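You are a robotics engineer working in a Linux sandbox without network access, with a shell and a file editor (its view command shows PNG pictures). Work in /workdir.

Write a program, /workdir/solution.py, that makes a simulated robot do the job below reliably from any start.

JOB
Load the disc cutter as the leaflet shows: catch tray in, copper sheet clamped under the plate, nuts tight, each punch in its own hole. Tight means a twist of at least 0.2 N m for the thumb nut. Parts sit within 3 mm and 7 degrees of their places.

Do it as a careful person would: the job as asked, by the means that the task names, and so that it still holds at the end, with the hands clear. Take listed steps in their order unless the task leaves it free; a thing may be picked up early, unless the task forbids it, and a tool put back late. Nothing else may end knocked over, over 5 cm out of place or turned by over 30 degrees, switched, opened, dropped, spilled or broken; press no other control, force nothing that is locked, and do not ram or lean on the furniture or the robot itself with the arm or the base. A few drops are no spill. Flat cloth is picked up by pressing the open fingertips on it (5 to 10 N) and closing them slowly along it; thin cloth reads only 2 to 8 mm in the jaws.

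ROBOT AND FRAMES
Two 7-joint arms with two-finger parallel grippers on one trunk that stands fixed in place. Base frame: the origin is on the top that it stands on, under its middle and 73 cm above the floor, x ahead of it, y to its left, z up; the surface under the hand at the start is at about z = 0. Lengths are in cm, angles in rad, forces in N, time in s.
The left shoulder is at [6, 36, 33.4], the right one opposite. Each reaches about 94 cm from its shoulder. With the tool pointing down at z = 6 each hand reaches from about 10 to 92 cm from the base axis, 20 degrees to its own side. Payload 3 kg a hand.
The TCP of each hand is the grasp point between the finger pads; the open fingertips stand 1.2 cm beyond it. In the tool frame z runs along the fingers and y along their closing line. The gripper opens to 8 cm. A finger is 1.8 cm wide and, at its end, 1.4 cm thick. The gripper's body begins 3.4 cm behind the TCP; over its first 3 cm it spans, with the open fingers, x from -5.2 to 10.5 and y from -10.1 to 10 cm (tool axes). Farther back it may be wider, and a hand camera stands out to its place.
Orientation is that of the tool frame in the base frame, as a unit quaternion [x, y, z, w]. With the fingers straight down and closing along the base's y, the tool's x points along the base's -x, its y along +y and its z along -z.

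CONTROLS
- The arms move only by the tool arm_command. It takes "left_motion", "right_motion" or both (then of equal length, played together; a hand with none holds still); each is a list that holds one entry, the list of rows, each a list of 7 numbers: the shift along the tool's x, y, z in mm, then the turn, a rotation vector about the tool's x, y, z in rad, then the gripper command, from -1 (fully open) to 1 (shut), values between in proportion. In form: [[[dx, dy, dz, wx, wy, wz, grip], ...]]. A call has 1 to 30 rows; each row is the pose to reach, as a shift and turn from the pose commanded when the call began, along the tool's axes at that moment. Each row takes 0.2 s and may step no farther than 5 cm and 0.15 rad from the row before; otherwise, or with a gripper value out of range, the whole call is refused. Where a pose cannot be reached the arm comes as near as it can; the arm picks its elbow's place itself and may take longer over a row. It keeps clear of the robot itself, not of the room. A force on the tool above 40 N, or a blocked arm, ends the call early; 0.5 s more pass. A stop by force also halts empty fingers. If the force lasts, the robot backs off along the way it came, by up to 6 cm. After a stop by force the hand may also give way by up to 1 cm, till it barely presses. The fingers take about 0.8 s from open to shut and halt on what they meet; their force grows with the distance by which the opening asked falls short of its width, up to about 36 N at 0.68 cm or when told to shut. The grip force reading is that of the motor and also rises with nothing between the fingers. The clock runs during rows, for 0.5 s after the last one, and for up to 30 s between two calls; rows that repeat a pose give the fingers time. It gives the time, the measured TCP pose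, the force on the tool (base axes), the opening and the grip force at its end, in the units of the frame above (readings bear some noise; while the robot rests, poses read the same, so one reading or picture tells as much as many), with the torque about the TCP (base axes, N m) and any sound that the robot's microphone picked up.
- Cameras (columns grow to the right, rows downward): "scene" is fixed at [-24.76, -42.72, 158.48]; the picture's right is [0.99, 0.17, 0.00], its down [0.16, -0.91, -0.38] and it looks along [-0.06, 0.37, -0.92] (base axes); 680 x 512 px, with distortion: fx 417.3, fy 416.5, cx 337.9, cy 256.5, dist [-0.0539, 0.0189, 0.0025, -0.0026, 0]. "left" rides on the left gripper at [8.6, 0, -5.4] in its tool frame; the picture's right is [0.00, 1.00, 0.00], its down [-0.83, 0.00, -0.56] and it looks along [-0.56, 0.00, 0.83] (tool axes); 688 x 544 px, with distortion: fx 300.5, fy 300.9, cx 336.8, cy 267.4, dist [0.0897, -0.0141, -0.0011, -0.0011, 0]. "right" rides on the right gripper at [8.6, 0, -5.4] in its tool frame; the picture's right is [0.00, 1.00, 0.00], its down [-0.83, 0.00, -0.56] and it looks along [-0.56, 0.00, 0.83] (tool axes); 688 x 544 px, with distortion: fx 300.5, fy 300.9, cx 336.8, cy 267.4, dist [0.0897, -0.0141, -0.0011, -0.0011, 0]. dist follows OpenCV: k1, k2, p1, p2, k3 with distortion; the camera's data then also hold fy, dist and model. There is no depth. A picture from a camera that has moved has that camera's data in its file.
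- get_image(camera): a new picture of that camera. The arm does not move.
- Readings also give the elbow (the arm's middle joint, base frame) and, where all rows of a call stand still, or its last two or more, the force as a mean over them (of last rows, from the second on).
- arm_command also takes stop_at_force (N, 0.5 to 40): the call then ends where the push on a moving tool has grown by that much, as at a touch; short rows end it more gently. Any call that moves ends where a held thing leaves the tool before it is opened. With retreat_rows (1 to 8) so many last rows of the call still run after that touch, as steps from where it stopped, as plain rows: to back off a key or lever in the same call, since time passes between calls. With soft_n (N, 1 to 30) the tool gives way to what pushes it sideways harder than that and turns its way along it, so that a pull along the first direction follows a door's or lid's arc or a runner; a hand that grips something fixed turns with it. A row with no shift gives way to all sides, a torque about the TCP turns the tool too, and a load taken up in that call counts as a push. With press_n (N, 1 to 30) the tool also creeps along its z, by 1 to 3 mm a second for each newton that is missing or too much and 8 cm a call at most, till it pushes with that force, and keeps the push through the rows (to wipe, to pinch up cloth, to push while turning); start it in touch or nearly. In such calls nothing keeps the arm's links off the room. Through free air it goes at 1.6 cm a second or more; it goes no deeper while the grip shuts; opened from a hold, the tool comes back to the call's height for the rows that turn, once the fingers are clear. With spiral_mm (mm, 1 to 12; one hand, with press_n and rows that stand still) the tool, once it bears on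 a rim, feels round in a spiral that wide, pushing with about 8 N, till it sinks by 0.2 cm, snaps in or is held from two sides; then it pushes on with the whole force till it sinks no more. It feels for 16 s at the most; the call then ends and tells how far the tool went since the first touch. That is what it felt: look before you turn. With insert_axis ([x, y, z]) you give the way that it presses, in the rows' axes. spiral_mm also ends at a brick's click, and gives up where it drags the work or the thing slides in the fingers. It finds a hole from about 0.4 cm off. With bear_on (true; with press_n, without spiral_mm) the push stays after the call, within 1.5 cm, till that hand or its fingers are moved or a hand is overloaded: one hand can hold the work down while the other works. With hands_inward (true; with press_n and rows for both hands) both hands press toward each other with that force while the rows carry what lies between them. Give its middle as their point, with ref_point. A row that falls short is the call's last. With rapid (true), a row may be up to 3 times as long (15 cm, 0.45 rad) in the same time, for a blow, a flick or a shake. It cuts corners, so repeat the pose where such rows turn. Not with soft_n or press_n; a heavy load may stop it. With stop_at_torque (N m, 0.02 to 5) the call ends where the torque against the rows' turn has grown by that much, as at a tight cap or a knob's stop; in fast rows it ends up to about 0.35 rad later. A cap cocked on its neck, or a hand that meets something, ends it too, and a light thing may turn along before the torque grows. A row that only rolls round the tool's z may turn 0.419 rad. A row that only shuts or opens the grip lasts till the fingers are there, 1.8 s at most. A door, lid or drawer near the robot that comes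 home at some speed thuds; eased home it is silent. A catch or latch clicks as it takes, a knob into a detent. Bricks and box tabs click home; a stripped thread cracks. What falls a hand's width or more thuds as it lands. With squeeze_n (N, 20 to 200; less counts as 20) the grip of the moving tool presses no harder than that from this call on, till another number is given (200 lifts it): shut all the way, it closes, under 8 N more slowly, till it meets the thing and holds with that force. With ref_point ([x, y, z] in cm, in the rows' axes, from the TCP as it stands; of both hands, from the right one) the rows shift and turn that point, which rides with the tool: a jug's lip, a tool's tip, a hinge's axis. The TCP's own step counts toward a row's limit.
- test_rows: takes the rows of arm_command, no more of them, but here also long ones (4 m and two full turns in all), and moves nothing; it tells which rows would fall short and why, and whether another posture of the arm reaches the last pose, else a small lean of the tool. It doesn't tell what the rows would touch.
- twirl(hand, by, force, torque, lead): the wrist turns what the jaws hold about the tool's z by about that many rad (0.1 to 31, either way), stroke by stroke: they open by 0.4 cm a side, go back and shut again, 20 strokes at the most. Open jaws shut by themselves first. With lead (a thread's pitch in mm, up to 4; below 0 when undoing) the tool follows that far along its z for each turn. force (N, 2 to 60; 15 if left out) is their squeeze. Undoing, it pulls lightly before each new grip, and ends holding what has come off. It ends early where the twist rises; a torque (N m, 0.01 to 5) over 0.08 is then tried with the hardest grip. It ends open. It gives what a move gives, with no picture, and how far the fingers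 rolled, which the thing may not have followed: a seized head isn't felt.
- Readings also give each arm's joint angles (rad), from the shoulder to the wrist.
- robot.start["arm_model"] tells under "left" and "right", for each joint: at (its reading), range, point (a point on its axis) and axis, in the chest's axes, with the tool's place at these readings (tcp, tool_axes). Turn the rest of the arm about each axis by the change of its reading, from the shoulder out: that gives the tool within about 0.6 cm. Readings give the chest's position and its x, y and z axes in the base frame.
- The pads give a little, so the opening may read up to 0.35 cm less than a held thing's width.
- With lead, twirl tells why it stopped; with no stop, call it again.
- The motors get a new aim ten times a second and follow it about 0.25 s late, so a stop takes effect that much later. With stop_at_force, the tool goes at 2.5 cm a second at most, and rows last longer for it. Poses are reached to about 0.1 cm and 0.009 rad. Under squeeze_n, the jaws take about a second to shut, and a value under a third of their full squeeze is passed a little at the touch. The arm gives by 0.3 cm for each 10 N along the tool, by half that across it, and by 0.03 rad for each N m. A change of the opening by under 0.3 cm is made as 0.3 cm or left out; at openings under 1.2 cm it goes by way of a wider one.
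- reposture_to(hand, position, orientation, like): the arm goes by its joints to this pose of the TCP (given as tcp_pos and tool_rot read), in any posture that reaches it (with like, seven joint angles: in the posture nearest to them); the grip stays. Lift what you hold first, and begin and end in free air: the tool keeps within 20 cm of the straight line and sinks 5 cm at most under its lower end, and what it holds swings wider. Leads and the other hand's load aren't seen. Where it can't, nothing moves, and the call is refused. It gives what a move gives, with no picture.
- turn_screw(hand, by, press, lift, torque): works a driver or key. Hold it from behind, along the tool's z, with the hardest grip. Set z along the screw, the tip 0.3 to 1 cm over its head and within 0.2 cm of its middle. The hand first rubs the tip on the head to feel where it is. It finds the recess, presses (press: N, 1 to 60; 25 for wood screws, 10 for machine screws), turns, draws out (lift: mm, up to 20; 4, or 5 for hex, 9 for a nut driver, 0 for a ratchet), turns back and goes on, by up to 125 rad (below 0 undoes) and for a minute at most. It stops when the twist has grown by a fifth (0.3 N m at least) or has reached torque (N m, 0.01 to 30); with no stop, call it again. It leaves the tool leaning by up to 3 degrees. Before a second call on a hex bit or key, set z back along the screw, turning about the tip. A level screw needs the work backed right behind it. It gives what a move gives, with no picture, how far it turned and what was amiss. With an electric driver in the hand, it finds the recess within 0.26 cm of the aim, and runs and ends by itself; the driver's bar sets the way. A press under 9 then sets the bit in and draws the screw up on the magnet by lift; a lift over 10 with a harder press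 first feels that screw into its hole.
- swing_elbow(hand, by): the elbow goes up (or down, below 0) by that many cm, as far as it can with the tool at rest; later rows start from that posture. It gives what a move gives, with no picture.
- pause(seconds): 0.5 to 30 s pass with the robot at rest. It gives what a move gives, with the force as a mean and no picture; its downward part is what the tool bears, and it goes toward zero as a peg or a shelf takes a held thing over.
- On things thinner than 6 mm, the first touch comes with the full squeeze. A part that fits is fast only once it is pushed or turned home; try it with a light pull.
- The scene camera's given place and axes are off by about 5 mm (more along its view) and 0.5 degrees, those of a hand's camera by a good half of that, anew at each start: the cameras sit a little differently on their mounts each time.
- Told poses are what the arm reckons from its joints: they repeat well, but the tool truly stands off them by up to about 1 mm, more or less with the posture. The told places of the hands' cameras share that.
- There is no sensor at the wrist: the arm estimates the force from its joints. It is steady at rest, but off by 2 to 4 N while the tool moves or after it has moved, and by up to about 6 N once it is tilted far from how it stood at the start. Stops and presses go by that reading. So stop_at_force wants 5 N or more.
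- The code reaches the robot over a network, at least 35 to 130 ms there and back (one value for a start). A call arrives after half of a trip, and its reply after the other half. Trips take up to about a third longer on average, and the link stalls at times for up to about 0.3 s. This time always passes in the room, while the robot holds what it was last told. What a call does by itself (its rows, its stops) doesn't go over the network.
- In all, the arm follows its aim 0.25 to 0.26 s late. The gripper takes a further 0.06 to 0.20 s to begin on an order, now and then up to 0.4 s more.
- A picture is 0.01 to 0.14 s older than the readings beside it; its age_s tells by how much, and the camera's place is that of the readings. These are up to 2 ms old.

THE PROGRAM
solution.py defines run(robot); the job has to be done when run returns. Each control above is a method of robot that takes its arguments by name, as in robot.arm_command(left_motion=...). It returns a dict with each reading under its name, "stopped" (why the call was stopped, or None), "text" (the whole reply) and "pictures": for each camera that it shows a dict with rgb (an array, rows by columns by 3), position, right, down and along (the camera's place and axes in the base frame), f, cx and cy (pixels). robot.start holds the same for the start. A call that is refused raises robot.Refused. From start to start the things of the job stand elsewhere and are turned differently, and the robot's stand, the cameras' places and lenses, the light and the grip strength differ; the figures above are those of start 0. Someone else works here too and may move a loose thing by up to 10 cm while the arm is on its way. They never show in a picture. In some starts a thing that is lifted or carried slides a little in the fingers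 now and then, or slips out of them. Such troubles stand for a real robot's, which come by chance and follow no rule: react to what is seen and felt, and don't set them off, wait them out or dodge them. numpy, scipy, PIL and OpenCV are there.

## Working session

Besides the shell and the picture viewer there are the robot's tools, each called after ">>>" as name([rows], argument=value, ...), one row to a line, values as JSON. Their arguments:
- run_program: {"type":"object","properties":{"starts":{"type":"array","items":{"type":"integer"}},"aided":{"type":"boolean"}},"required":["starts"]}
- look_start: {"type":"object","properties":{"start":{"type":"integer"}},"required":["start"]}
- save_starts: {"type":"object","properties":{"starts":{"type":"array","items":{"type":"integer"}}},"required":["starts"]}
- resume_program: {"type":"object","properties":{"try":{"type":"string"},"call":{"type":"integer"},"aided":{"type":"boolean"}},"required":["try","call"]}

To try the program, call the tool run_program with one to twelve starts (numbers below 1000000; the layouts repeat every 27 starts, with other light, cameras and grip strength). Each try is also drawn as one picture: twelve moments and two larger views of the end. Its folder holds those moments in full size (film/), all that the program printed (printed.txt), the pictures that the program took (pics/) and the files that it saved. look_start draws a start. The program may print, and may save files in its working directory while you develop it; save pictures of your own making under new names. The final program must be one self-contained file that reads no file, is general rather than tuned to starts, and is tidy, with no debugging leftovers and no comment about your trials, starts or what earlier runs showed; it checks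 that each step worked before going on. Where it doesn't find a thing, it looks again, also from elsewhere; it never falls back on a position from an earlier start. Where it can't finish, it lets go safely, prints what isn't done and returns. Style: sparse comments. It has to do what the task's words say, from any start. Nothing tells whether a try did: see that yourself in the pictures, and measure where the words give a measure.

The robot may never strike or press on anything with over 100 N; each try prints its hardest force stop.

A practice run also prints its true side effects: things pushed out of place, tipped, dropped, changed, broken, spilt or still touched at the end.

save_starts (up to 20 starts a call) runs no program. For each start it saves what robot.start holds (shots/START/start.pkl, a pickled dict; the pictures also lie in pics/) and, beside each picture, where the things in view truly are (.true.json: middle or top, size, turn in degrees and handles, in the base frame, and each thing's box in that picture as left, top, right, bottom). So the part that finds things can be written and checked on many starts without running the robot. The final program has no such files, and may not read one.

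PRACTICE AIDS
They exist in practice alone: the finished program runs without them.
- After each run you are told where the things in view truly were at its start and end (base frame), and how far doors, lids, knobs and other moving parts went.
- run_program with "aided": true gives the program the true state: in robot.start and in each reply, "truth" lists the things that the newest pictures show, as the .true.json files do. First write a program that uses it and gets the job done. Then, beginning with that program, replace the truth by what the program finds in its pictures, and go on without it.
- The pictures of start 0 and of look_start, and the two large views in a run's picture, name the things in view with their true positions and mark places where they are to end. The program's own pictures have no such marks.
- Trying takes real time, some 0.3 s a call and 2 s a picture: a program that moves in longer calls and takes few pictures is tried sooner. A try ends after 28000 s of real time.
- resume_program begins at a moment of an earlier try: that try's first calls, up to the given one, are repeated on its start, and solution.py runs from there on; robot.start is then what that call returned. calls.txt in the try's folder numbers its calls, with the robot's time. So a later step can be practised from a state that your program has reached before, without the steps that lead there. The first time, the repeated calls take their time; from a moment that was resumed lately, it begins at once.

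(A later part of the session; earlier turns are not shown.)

View /workdir/runs/019_start13/film.png

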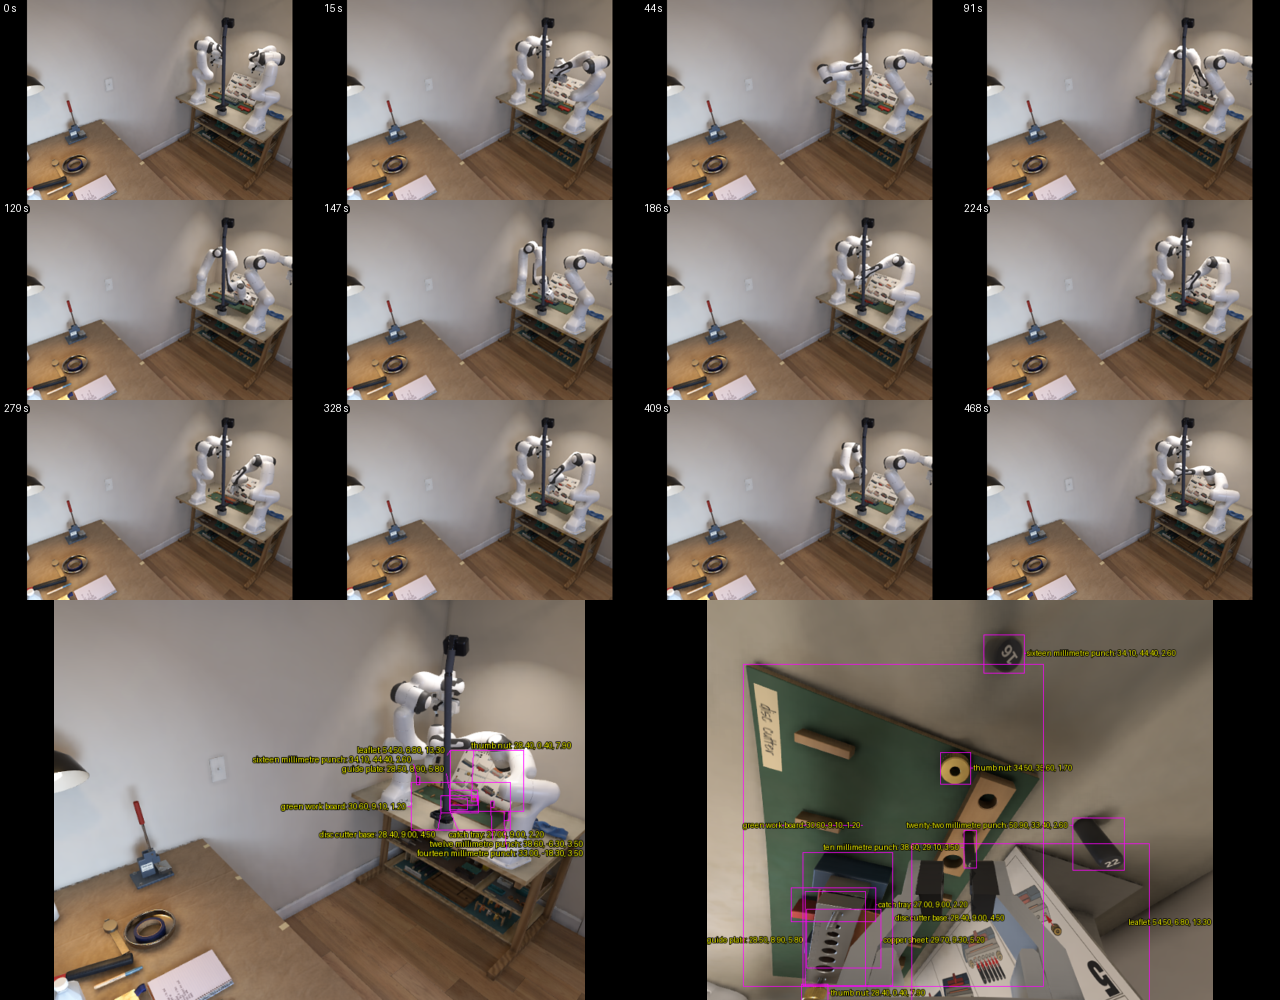

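```bash
cd /workdir && wc -l src/*.py && cat src/a_head.py src/b_arm.py
```

```text
  176 src/a_head.py
   91 src/b_arm.py
   97 src/c_view.py
  179 src/d_fit.py
  372 src/e_find.py
  103 src/f_drive.py
  143 src/g_plan.py
  327 src/h_moves.py
  397 src/i_job.py
 1885 total
"""Loads a disc cutter: catch tray, copper sheet, guide plate, two thumb nuts and six punches.

Lengths are in cm. Every part is found with the hand cameras, and each grasp is chosen with a
model of the arms and of what stands on the bench.
"""
import copy
import functools
import itertools
import math

import cv2
import numpy as np
from scipy import ndimage
from scipy.optimize import linear_sum_assignment
from scipy.sparse.csgraph import dijkstra
from scipy.spatial.transform import Rotation

HANDS = ('left', 'right')
X, Y, Z = np.eye(3)
NOTHING = np.zeros((0, 3))

# The cutter's frame: origin on the bench under the base, x toward the back stop, y toward the small holes.
BOARD_TOP, SLOT_FLOOR, DIE_TOP, STUD_TOP = 0.9, 1.2, 5.1, 8.0
SHEET_TOP, PLATE_TOP = 5.2, 6.4
STUD_Y = 8.6
HOLE_Y = {1.0: 5.9, 1.2: 4.1, 1.4: 2.1, 1.6: -0.1, 1.9: -2.55, 2.2: -5.3}
PUNCH_LENGTH, NUT_RADIUS, NUT_HEIGHT = 5.2, 1.3, 1.5
TAB_X, TRAY_RUN, NUT_DROP = -4.85, 6.3, 0.8
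FINGERTIP, HOVER = 1.2, 7.0


class Trouble(Exception):
    """A step did not come off; the caller may look again and retry."""


# ---------------------------------------------------------------- geometry

def turn(axis, degrees):
    return cv2.Rodrigues(np.asarray(axis, float) * math.radians(degrees))[0]


def unit(v):
    return np.asarray(v, float) / np.maximum(np.linalg.norm(v, axis=-1, keepdims=True), 1e-9)


def ramp(value, zero, one):
    return np.clip((value - zero) / (one - zero), 0, 1)


def pose(position=(0, 0, 0), axes=None):
    T = np.eye(4)
    T[:3, 3] = position
    if axes is not None:
        T[:3, :3] = axes
    return T


def twisted(x):
    """The pose for a shift and a rotation vector."""
    return pose(x[:3], cv2.Rodrigues(np.array(x[3:6], float))[0])


def apply(T, points):
    return np.asarray(points, float) @ T[:3, :3].T + T[:3, 3]


def inverse(T):
    return pose(-T[:3, :3].T @ T[:3, 3], T[:3, :3].T)


def moved(T, shift):
    return pose(T[:3, 3] + shift, T[:3, :3])


def rotvec(R):
    return Rotation.from_matrix(R).as_rotvec()


def heading(T):
    return math.degrees(math.atan2(T[1, 0], T[0, 0]))


def tilt_of(T):
    return math.degrees(math.acos(np.clip(T[2, 2], -1, 1)))


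def upright(T):
    return pose(T[:3, 3], turn(Z, heading(T)))


def swing_onto(a, b):
    """The shortest turn that takes direction a to direction b."""
    hinge = np.cross(unit(a), unit(b))
    return turn(unit(hinge) if hinge.any() else X, math.degrees(math.acos(np.clip(unit(a) @ unit(b), -1, 1))))


def tool_axes(yaw, lean=0.0):
    """Fingers down with the camera facing along yaw; a positive lean lifts the camera's side."""
    return turn(Z, yaw) @ turn(Y, lean) @ np.diag([-1.0, 1.0, -1.0])


def box_surface(low, high, step):
    ticks = [np.linspace(a, b, max(2, math.ceil((b - a) / step) + 1)) for a, b in zip(low, high)]
    grid = np.stack(np.meshgrid(*ticks, indexing='ij'), -1).reshape(-1, 3)
    return grid[(np.isclose(grid, low) | np.isclose(grid, high)).any(1)]


class Solid:
    """A box, or a cylinder along z, given by its bounds in a frame."""

    def __init__(self, T, low, high, round_=False):
        low, high = np.array(low, float), np.array(high, float)
        self.T, self.half, self.round = T @ pose((low + high) / 2), (high - low) / 2, round_

    def placed(self, T):
        return Solid(T @ self.T, -self.half, self.half, self.round)

    def distance(self, points):
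        local = np.abs((points - self.T[:3, 3]) @ self.T[:3, :3])
        if self.round:
            d = np.stack([np.hypot(local[..., 0], local[..., 1]) - self.half[0], local[..., 2] - self.half[2]], -1)
        else:
            d = local - self.half
        return np.linalg.norm(np.maximum(d, 0), axis=-1) + np.minimum(d.max(-1), 0)

    def surface(self, step=0.7):
        points = box_surface(-self.half, self.half, step)
        if self.round:
            radius = np.maximum(np.hypot(points[:, 0], points[:, 1]), self.half[0])
            points[:, :2] *= (self.half[0] / radius)[:, None]
        return apply(self.T, points)


def block(x0, x1, y0, y1, z0, z1):
    return Solid(pose(), (x0, y0, z0), (x1, y1, z1))


def rod(T, radius, z0, z1):
    return Solid(T, (-radius, -radius, z0), (radius, radius, z1), True)


def hidden(points, eye, solids):
    """Which of the points (n, 3) the solids hide from the eye."""
    if not len(solids):
        return np.zeros(len(points), bool)
    frames = np.array([solid.T for solid in solids])
    half = np.array([solid.half * ([0.92, 0.92, 1] if solid.round else 1) for solid in solids])[:, None] - 0.03
    start = (points - frames[:, None, :3, 3]) @ frames[:, :3, :3]
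    way = (eye - points) @ frames[:, :3, :3] + 1e-9
    enter, leave = (-np.sign(way) * half - start) / way, (np.sign(way) * half - start) / way
    near = np.maximum(np.maximum(enter[..., 0], enter[..., 1]), enter[..., 2])
    far = np.minimum(np.minimum(leave[..., 0], leave[..., 1]), leave[..., 2])
    return ((near < far) & (far > 0) & (near < 1)).any(0)


def gap(points, solids, radii=0.0, most=7.0):
    """Least distance from each set of points (..., n, 3), taken as spheres, to the solids, up to most."""
    flat, radii = points.reshape(-1, 3), np.broadcast_to(radii, points.shape[:-1]).ravel()
    least, far = np.full(len(flat), float(most)), most + radii.max(initial=0)
    x, y, z = np.ascontiguousarray(flat.T)
    for solid in solids:
        (cx, cy, cz), (ex, ey, ez) = solid.T[:3, 3], np.abs(solid.T[:3, :3]) @ solid.half + far
        near = np.flatnonzero((z < cz + ez) & (np.abs(x - cx) < ex) & (np.abs(y - cy) < ey))
        if len(near):
            least[near] = np.minimum(least[near], solid.distance(flat[near]) - radii[near])
    return least.reshape(points.shape[:-1]).min(-1, initial=most)


def carried(frames, points):
    """The points as they lie in each of several frames."""
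    return points @ frames[..., :3, :3].swapaxes(-1, -2) + frames[..., None, :3, 3]


def apart(A, B):
    """The distance and the angle in degrees between two poses."""
    return np.linalg.norm(A[:3, 3] - B[:3, 3]), math.degrees(np.linalg.norm(rotvec(A[:3, :3].T @ B[:3, :3])))

# ---------------------------------------------------------------- the arms

BODY_BLOCKS = [block(-2.1, 2.1, -10.2, 10.2, -5.0, -3.4), block(-3.2, 3.2, -10.4, 10.4, -12.5, -6.0),
               block(-5.3, -2.0, -1.9, 1.9, -8.5, -4.2), block(6.9, 11.3, -2.0, 2.0, -9.5, -4.2),
               block(3.2, 9.0, -1.2, 1.2, -12.0, -8.0)]
FINGER_BLOCKS = [block(-0.9, 0.9, 0, 1.45, -0.7, FINGERTIP), block(-1.0, 1.0, 0.3, 2.1, -2.0, -0.7),
                 block(-1.1, 1.1, 0.3, 2.7, -3.4, -2.0)]
HAND_BODY = np.concatenate([solid.surface(step) for solid, step in zip(BODY_BLOCKS, (0.9, 1.7, 1.1, 1.1, 2.0))])
FINGER = np.concatenate([solid.surface(step) for solid, step in zip(FINGER_BLOCKS, (0.5, 0.7, 0.8))])


def finger_points(width):
    one = FINGER + np.multiply.outer(width, Y / 2)[..., None, :]
    return np.concatenate([one, one * [1, -1, 1]], -2)


def hand_points(width):
    return np.concatenate([HAND_BODY, finger_points(width)])


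def hand_solids(width):
    sides = [pose(axes=turn(Z, angle)) @ pose(Y * width / 2) for angle in (0, 180)]
    return BODY_BLOCKS + [solid.placed(side) for side in sides for solid in FINGER_BLOCKS]


class Chain:
    """Kinematics of one arm, for many postures at once."""

    RADII = np.array([6.5, 6.3, 6.3, 6.0, 5.5, 5.0, 5.0, 5.3, 5.3, 5.0, 4.8])

    def __init__(self, model, chest):
        self.at = np.array(model['at'])
        self.low, self.high = np.array(model['range']).T
        self.middle = (self.low + self.high) / 2
        self.point = apply(chest, model['point'])
        self.axis = np.array([chest[:3, :3] @ unit(a) for a in model['axis']])
        self.tool = chest @ pose(model['tcp'], Rotation.from_matrix(np.array(model['tool_axes']).T).as_matrix())
        self.shoulder = self.point[0]

    def forward(self, q):
        """Tool poses, and a point on and the direction of each joint's axis."""
        T = np.tile(np.eye(4), (len(q), 1, 1))
        points, axes = [], []
        for i, (point, axis) in enumerate(zip(self.point, self.axis)):
            points.append(T[:, :3, :3] @ point + T[:, :3, 3])
            axes.append(T[:, :3, :3] @ axis)
            step = np.tile(np.eye(4), (len(q), 1, 1))
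            step[:, :3, :3] = Rotation.from_rotvec(np.outer(q[:, i] - self.at[i], axis)).as_matrix()
            step[:, :3, 3] = point - step[:, :3, :3] @ point
            T = T @ step
        return T @ self.tool, np.stack(points, 1), np.stack(axes, 1)

    def solve(self, goals, q, hold_elbow=False, rounds=14):
        """Postures for the goals from first guesses q, and the room left to the joints' ends (< 0: no way)."""
        q = np.array(q, float)
        for _ in range(rounds):
            T, points, axes = self.forward(q)
            error = np.c_[(goals[:, :3, 3] - T[:, :3, 3]) / 30, rotvec(goals[:, :3, :3] @ T[:, :3, :3].swapaxes(1, 2))]
            J = np.concatenate([np.cross(axes, T[:, None, :3, 3] - points) / 30, axes], 2)
            if hold_elbow:
                J[:, 2] = 0
            step = (J @ np.linalg.solve(J.swapaxes(1, 2) @ J + 1e-3 * np.eye(6), error[..., None]))[..., 0]
            q += step / np.maximum(np.abs(step).max(1, keepdims=True) / 0.5, 1)
            if hold_elbow:
                q[:, 6] = (q[:, 6] - self.middle[6] + np.pi) % (2 * np.pi) - np.pi + self.middle[6]
        room = np.minimum(q - self.low, self.high - q) * [1, 1, 1, 2, 1, 1, 1]
        return q, np.where(np.linalg.norm(error, axis=1) < 0.003, room.min(1), -1)

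    def guess(self, goals, twist):
        """Elbow-up postures facing the goals, with the upper arm's joint set to twist."""
        reach = goals[:, :3, 3] - 20 * goals[:, :3, 2] - self.shoulder
        facing = np.arctan2(reach[:, 1], reach[:, 0]) * np.sign(self.axis[0, 2])
        q = np.tile([0, 0.05, 0, 2.4, 0, 0.7, 0], (len(goals), 1))
        q[:, 2] = twist
        q[:, 0] = facing - q[:, 2]
        T, _, axes = self.forward(q)
        a, b = T[:, :3, 1], goals[:, :3, 1]
        q[:, 6] = np.arctan2((np.cross(a, b) * axes[:, 6]).sum(1), (a * b).sum(1))
        return q

    def spheres(self, q):
        """Tool poses, and the centres of spheres that cover the links from the upper arm to the flange."""
        _, p, a = found = self.forward(q)
        back = -found[0][:, :3, 2]
        fore = p[:, 4] - p[:, 3]
        return found[0], np.stack([
            (p[:, 1] + 2 * p[:, 2]) / 3, p[:, 3] + 6.5 * a[:, 3], p[:, 3] - 6.5 * a[:, 3], p[:, 3] + 0.35 * fore,
            p[:, 3] + 0.65 * fore, p[:, 4] + 7 * a[:, 5], p[:, 4] - 7 * a[:, 5], p[:, 4], p[:, 6] + 14 * back,
            p[:, 6] + 7 * back, p[:, 6] + 2 * back], 1)
```

```bash
cd /workdir && cat src/i_job.py
```

```text
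# ---------------------------------------------------------------- the job

REST = {'left': pose((46, 40, 45), tool_axes(0)), 'right': pose((38, -50, 40), tool_axes(0))}
OVERVIEWS = (((37, -2, 33), 0, 20), ((30, 8, 36), 0, 15), ((40, -18, 36), 20, 15))
SURVEY = (((2, 26, 30), 0, 20), ((14, 25, 30), 0, 8), ((-6, 9, 30), 180, 12), ((-8, -6, 26), 90, 5),
          ((3, 0, 15), 0, 0), ((0, 1, 15), 90, 0), ((-3, 0, 15), 180, 0))
SEARCH = (((0, 12, 22), 0, 5), ((20, 30, 32), -30, 0), ((-14, 0, 24), 135, 5), ((4, 30, 24), 150, 10), ((6, 2, 22), 45, 10))
ENTRY = {TRAY: 2.0, SHEET: STUD_TOP - DIE_TOP, PLATE: STUD_TOP - SHEET_TOP, NUT: NUT_DROP}
THREAD_PITCH, SNUG, TIGHT = 1.25, 0.03, 0.3


class Job:
    def __init__(self, robot):
        self.link = Link(robot)
        self.left, self.right = arms = [Arm(self.link, name) for name in HANDS]
        self.left.other, self.right.other = self.right, self.left
        self.bench = Bench(trunk_of(arms))
        self.chooser = Chooser(self.bench, arms[::-1])
        self.arm, self.held, self.grip, self.origin, self.tight = self.right, None, None, None, False
        for arm in arms:
            arm.rest = self.planner(arm).postures(REST[arm.name][None, None])[0][0]

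    # ---- moving and looking

    def planner(self, arm):
        return Planner(arm, arm.other, arm.other.joints, self.bench, [self.held])

    def park(self, arm):
        if np.abs(arm.joints - arm.rest).max() > 0.05 and not self.planner(arm).travel(arm.rest):
            raise Trouble(f'the {arm.name} arm found no way back')

    def go(self, arm, posture):
        self.park(arm.other)
        self.arm = arm
        return self.planner(arm).travel(posture)

    def view_from(self, tools, *arms):
        """A list with the view from the first of these tool poses that an arm gets to, or an empty one."""
        for arm in arms or (self.arm, self.arm.other):
            for posture in Planner(arm, arm.other, arm.other.rest, self.bench).lookouts(tools)[:3]:
                if self.go(arm, posture):
                    arm.jaws(8)
                    return [arm.look()]
        return []

    def tour(self, stations):
        views = []
        for arm in (self.arm, self.arm.other):
            for (x, y, z), yaw, lean in stations:
                tools = [self.bench.board @ pose((x + dx, arm.side * (y - dy), z + dz), tool_axes(-arm.side * yaw, lean))
                         for dx, dy, dz in ((0, 0, 0), (0, 0, 3), (3, 3, 3), (-4, 3, 3), (6, 6, 3), (10, 6, 3))]
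                views += self.view_from(tools, arm)
        return views

    def close_views(self, part):
        """Views of a part from two sides; those of a lying punch face its ends."""
        along = math.degrees(math.atan2(part.T[1, 2], part.T[0, 2])) if tilt_of(part.T) > 10 else 0
        views = []
        for direction in (0, 180) if part.size and tilt_of(part.T) > 45 else (45, 135):
            views += self.view_from([pose(part.middle, tool_axes(along + direction + off, lean)) @ pose(-back * Z)
                                     for off in (0, 30, -30, 60, -60, 180) for lean in (-12, 8) for back in (10, 14)])
        return views

    def first_look(self):
        for arm in (self.left, self.right):
            arm.move(moved(arm.tool, max(1, 37 - arm.tool[2, 3]) * Z), pace=3)
        views = []
        for place, yaw, lean in OVERVIEWS:
            views += self.view_from([pose(place, tool_axes(yaw, lean))], self.right)
            if views and self.bench.find_board(views):
                return views
        raise Trouble('the work board was not found')

    def survey(self):
        """Find everything that is not in its seat."""
        bench = self.bench
        views = (self.first_look() if bench.board is None else []) + self.tour(SURVEY)
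        if not bench.find_cutter(views):
            views += self.tour(SEARCH)
            if not bench.find_cutter(views):
                raise Trouble('the cutter was not found')
        for lens in (self.left.lens, self.right.lens):
            if not lens.mount.any():
                fit(CUTTER, bench.cutter.T, [view for view in views if view.lens is lens], LEVEL, (12, 8, 5, 3, 2, 2), lens=lens)
        bench.track_cutter(views, LEVEL)
        bench.board = fit(BOARD, bench.board, views, LEVEL, (5, 3))
        bench.find_surroundings(views)
        near = nearest_views(views, bench.cutter.middle)
        for part in bench.parts:
            if part.T is not None and not part.done:
                part.done = part.tried and bench.check_seat(part, near)
                part.T = part.T if part.done else None
        bench.find_parts(views)
        if any(part.T is None for part in bench.parts):
            views += self.tour(SEARCH)
            bench.find_parts(views)
        doubtful = [part for part in bench.parts if part.T is not None and not part.done
                    and (part.score < 0.5 or tilt_of(part.T) > (1 if part.size or part.shape is NUT else 20))]
        for part in doubtful:
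            views += self.close_views(part)
        for part in doubtful:
            part.T = None
        if doubtful:
            bench.find_parts(views)
        if bench.sheet.home is None:
            bench.sheet.home = bench.sheet.T

    # ---- taking and putting

    def hold(self, T):
        """Note the pose that the held part has now."""
        self.held.T = T
        self.grip.tool = inverse(T) @ self.arm.tool
        self.arm.load = apply(inverse(self.grip.tool), self.held.shape.points[::2])

    def reach_for(self, arm, part, grip, end):
        """Bring the open jaws around the part."""
        bench, hover = self.bench, end.T @ grip.approach @ pose(-HOVER * Z)
        if not (self.go(arm, end.posture) and arm.reaches(end.T @ grip.approach)):
            self.chooser.barred.append((arm, hover))
            return False
        arm.jaws(grip.opening)
        part.T, views = end.T, []
        for _ in range(2):
            views.append(arm.look())
            if not bench.track(part, views):
                raise Trouble(f'the {part.name} is not where it was')
            if len(views) == 1 and apart(part.T, end.T)[0] > 0.8:
                return False
            tool = part.T @ grip.approach
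            if apart(tool, arm.tool)[0] > 0.07 and not arm.ease(*[tool @ pose(-4 * Z), tool][len(views) - 1:]):
                self.chooser.barred.append((arm, hover))
                raise Trouble(f'the fingers did not get around the {part.name}')
        return True

    def take(self, move):
        arm, part, grip = move.arm, move.part, copy.copy(move.grip)
        if not self.reach_for(arm, part, grip, move.pick):
            return False
        arm.jaws(0, squeeze_n=grip.squeeze)
        if part.size:
            same = min(self.bench.punches, key=lambda punch: abs(punch.size - 0.04 - arm.width))
            if arm.width > 0.7 and not same.done:
                part.T, same.T = same.T, part.T
                part, grip.width = same, same.size
        if abs(arm.width - grip.width + 0.05) > 0.25:
            raise Trouble(f'the jaws did not shut properly on the {part.name}')
        gripped = inverse(arm.tool) @ part.T @ grip.tool
        squared = pose(gripped[:3, 3] * [1, 0, 1], swing_onto(gripped[:3, 1], Y) @ gripped[:3, :3])
        grip.askew |= part.shape is PLATE and tilt_of(part.T) > 3
        self.held, self.grip, self.origin, part.tried = part, grip, part.T, False
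        self.hold(arm.tool @ squared @ inverse(grip.tool))
        way = [T @ self.grip.tool for T in self.chooser.way_out(part, part.T)]
        if not arm.ease(way[0], way[-1], force=18):
            raise Trouble(f'the {part.name} did not come free')
        return True

    def sight(self, final):
        """Measure how the part sits in the fingers, and where the cutter is."""
        arm, part, bench = self.arm, self.held, self.bench
        views = [arm.look()]
        if arm.width < self.grip.width - 0.5:
            raise Trouble(f'the {part.name} is no longer in the fingers')
        T = arm.tool @ inverse(self.grip.tool)
        if self.grip.askew:
            return self.hold(T)
        steady = fit(part.shape, T, views, (0.08, 0.03, 0.04, 0.3, 2, 0.3), (4, 3, 2), frame=arm.tool)
        starts = [arm.tool @ pose(shift, turn(Y, tilt)) @ inverse(self.grip.tool)
                  for shift, tilt in ((0 * X, 0), (0.7 * X, 0), (-0.7 * X, 0), (0.7 * Z, 0), (0 * X, 15), (0 * X, -15))]
        fits = [fit(part.shape, T, views, (0.8, 0.04, 0.8, 0.5, 15, 0.5), HOMING, frame=arm.tool) for T in starts]
        scores = [agreement(part.shape, T, views)[0] - 0.1 * (T is not steady) for T in [steady] + fits]
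        if max(scores) < 0.25:
            raise Trouble(f'the {part.name} does not show in the fingers')
        self.hold(([steady] + fits)[np.argmax(scores)])
        if final and not bench.track_cutter(views, reaches=(6, 4, 3, 2)):
            raise Trouble('the cutter is not where it was')

    def hand_over(self):
        """Pass a punch that was taken lying to the other hand, which takes it by its top."""
        giver, taker, part = self.arm, self.arm.other, self.held
        self.sight(False)
        relay = relay_for(part.size, self.grip.tool)
        postures = relay and self.chooser.meeting(giver, part, self.grip, relay)
        if not (postures and self.go(giver, postures[0])):
            raise Trouble('the hands could not be brought together')
        self.sight(False)
        taker.jaws(relay.opening)
        hover = part.T @ relay.tool @ pose(-HOVER * Z)
        there = self.planner(taker).travel(postures[1]) and taker.ease(hover) and taker.ease(part.T @ relay.tool, pace=0.3)
        if there:
            taker.jaws(0, squeeze_n=relay.squeeze)
        if not there or abs(taker.width - part.size) > 0.25:
            taker.jaws(relay.opening)
            if apart(taker.tool, hover)[0] < HOVER + 1:
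                taker.ease(hover, force=12)
            raise Trouble(f'the {part.name} could not be passed on')
        self.arm, self.grip, giver.load = taker, relay, NOTHING
        self.hold(part.T)
        giver.jaws(part.size + 1.2)
        giver.ease(giver.tool @ pose(-HOVER * Z), force=12)

    def lower(self, goal, final):
        """Bring the part down from just above the goal; True if it got there."""
        arm, part = self.arm, self.held
        tool = goal @ self.grip.tool

        def short():
            return arm.tool[2, 3] - tool[2, 3]

        if final and part is self.bench.tray:
            front, _, home = (T @ self.grip.tool for T in run_in(part, goal, final)[-3:])
            if arm.ease(front, pace=0.15) and (arm.ease(home, pace=0.25) or apart(arm.tool, home)[0] < 0.4):
                return True
            arm.ease(front, force=12)
            return False
        arm.ease(moved(tool, -(0.02 if part is self.bench.sheet else 0.12) * Z), pace=0.12, force=7)
        if final and short() > 0.35 and part is not self.bench.sheet:
            arm.wait(3, press_n=10, spiral_mm=3, insert_axis=(-arm.tool[2, :3]).tolist())
        return short() < (0.9 if self.grip.askew else 0.45)

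    def put(self, end, goals, final):
        """Set the held part down at the end that was planned, or at another goal if it has slid."""
        arm, part, bench = self.arm, self.held, self.bench
        entry = (ENTRY.get(part.shape, PLATE_TOP - SHEET_TOP) if final else 0.6) + 0.6
        planned, failures = self.grip.tool, 0
        self.sight(False)
        for _ in range(10):
            if end is None or not all(np.less(apart(planned, self.grip.tool), (0.3, 5))):
                goals = self.chooser.seats(part) if final else goals
                end, planned = self.chooser.place_end(arm, part, self.grip, goals, final, bench.parts), self.grip.tool
                if end is None:
                    break
            if not self.go(arm, end.posture):
                break
            frame = inverse(bench.cutter.T)
            for look in range(4):
                self.sight(final)
                goal = bench.cutter.T @ frame @ end.T
                above = run_in(part, goal, final)[0] @ pose((entry - HOVER) * Z) @ self.grip.tool
                correction = apart(arm.tool, above)
                steady = all(np.less(apart(planned, self.grip.tool), (0.3, 5)))
                if not steady or not arm.ease(above) or look and correction[0] < 0.2 and correction[1] < 1.5:
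                    break
            end.T = goal
            if steady and apart(arm.tool, above)[0] < 0.2 and self.lower(goal, final):
                return self.release()
            arm.ease(run_in(part, goal, final)[0] @ planned, force=15)
            failures += steady
            if failures == 3:
                break
        raise Trouble(f'the {part.name} could not be set down where it should go')

    def release(self):
        arm, part = self.arm, self.held
        part.T = arm.tool @ inverse(self.grip.tool)
        self.held, arm.load = None, NOTHING
        arm.jaws(min(self.grip.width + 1.0, 8))
        arm.ease(arm.tool @ pose(-HOVER * Z), force=12)

    def inspect(self):
        """A view of the whole cutter from its front."""
        bench = self.bench
        tools = [bench.cutter.T @ pose((x, y, z), tool_axes(yaw, 0))
                 for yaw in (0, 25, -25, 180) for x, y, z in ((2, 0, 16), (2, -4, 16), (5, -6, 18))]
        views = self.view_from(tools)
        if not views or not bench.track_cutter(views):
            raise Trouble('the cutter could not be checked')
        return views

    def carry_out(self, move):
        if not self.take(move):
            return
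        part, bench = self.held, self.bench
        part.tried = move.final
        if move.grip.relay:
            self.hand_over()
        self.put(move.place if part is move.part or not move.final else None, move.goals, move.final)
        if move.final:
            part.done = bench.check_seat(part, self.inspect())
            found = part.done or part.score > 0.5
        else:
            part.T = bench.levelled(part, part.T)
            found = bench.track(part, [self.arm.look()])
        if not found:
            raise Trouble(f'the {part.name} did not stay where it was put')

    # ---- the nuts

    def screw(self, nut, torque):
        """Turn a nut down its stud till it takes this torque."""
        bench, grip = self.bench, Grip(pose(1.6 * Z, tool_axes(0)), 2 * NUT_RADIUS, play=1.4)
        ends = [(self.chooser.pick_end(arm, nut, grip, bench.parts), arm) for arm in (self.right, self.left)]
        end, arm = min((e for e in ends if e[0]), key=lambda e: e[0].cost + (e[1] is self.left), default=(None, None))
        if end is None or not self.go(arm, end.posture):
            raise Trouble('no hand gets to a nut on its stud')
        arm.jaws(grip.opening, squeeze_n=200)
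        views = [arm.look()]
        if not (bench.track_cutter(views) and bench.check_seat(nut, views)):
            nut.done = False
            raise Trouble('a nut is not on its stud')
        seat = min(bench.seats(nut), key=lambda T: apart(T, nut.T)[0])
        height = max(nut.T[2, 3] - seat[2, 3], 0) + 1.6
        if not arm.ease(pose(seat[:3, 3] + height * Z, end.T[:3, :3] @ grip.tool[:3, :3])):
            raise Trouble('the fingers did not get around a nut')
        for _ in range(5):
            reply = self.link.call('twirl', hand=arm.name, by=25, force=15, torque=torque, lead=THREAD_PITCH)
            arm.opening = arm.width
            height = arm.tool[2, 3] - seat[2, 3]
            if reply['stopped']:
                break
            if height < 1.6:
                arm.ease(moved(arm.tool, (1.9 - height) * Z))
        arm.ease(arm.tool @ pose(-HOVER * Z), force=12)
        views = [arm.look()]
        down = bench.track_cutter(views) and bench.check_seat(nut, views) and nut.T[2, 3] - self.bench.seats(nut)[0][2, 3] < 0.3
        if not (down and 'twist' in (reply['stopped'] or '')):
            raise Trouble('a nut did not screw down')

    def tighten(self):
        """Both nuts go down before either is tight, or the plate would tip up about the sheet's end."""
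        one, two = self.bench.nuts
        for nut, torque in ((two, SNUG), (one, SNUG), (one, TIGHT), (two, TIGHT), (one, TIGHT)):
            self.screw(nut, torque)
        self.tight = True

    # ---- the whole

    def step(self):
        """Do the next thing that is needed; False when all is done."""
        bench = self.bench
        for stage in ([bench.tray], [bench.sheet], [bench.plate], bench.nuts, bench.punches[::-1]):
            waiting = [part for part in stage if not part.done]
            if waiting:
                known = [part for part in waiting if part.T is not None]
                moves = (self.chooser.next_move(part) for part in known)
                move = next((move for move in moves if move), None)
                if move is None:
                    self.chooser.barred.clear()
                    raise Trouble(f'the {waiting[0].name} ' + ('cannot be taken' if known else 'was not found'))
                self.carry_out(move)
                return True
            if stage is bench.nuts and not self.tight:
                self.tighten()
                return True
        return False

    def clear_hands(self):
        """Put down what is held, open the jaws and rise."""
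        arm, part = self.arm, self.held
        if part and arm.width > self.grip.width - 0.5:
            try:
                part.tried = False
                arm.ease(moved(arm.tool, 2 * Z), force=15)
                spots = self.chooser.spots(part, lying=bool(part.size) and abs(self.grip.tool[2, 2]) < 0.6)
                self.put(None, spots + [(self.bench.levelled(part, self.origin), 1)], False)
            except Trouble:
                if arm.width > self.grip.width - 0.5:
                    arm.ease(moved(arm.tool, (1.4 - arm.tool[2, 3]) * Z), pace=0.2, force=6)
        self.held, arm.load = None, NOTHING
        if arm.opening == 0:
            arm.jaws(min(arm.width + 1.2, 8))
        if arm.tool[2, 3] < 14:
            back = arm.tool @ pose(-4 * Z)
            arm.ease(back, moved(back, max(14 - back[2, 3], 1) * Z), force=12)

    def undone(self):
        names = [part.name for part in self.bench.parts if not part.done]
        return [f'{name} not in place' for name in names] + ['nuts not tight'] * (not self.tight)

    def work(self):
        troubles, known = [], False
        for _ in range(70):
            try:
                if not known:
                    self.clear_hands()
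                    self.survey()
                    known = True
                if not self.step():
                    break
            except Trouble as trouble:
                print(f'Trouble: {trouble}.')
                troubles, known = troubles + [str(trouble)], False
                if len(troubles) > 12 or troubles.count(troubles[-1]) > 3:
                    break


def run(robot):
    job = Job(robot)
    job.work()
    try:
        job.clear_hands()
        job.park(job.arm)
    except Trouble as trouble:
        print(f'While leaving: {trouble}.')
    print('Not done: ' + ', '.join(job.undone()) + '.' if job.undone() else 'The disc cutter is loaded.')
```

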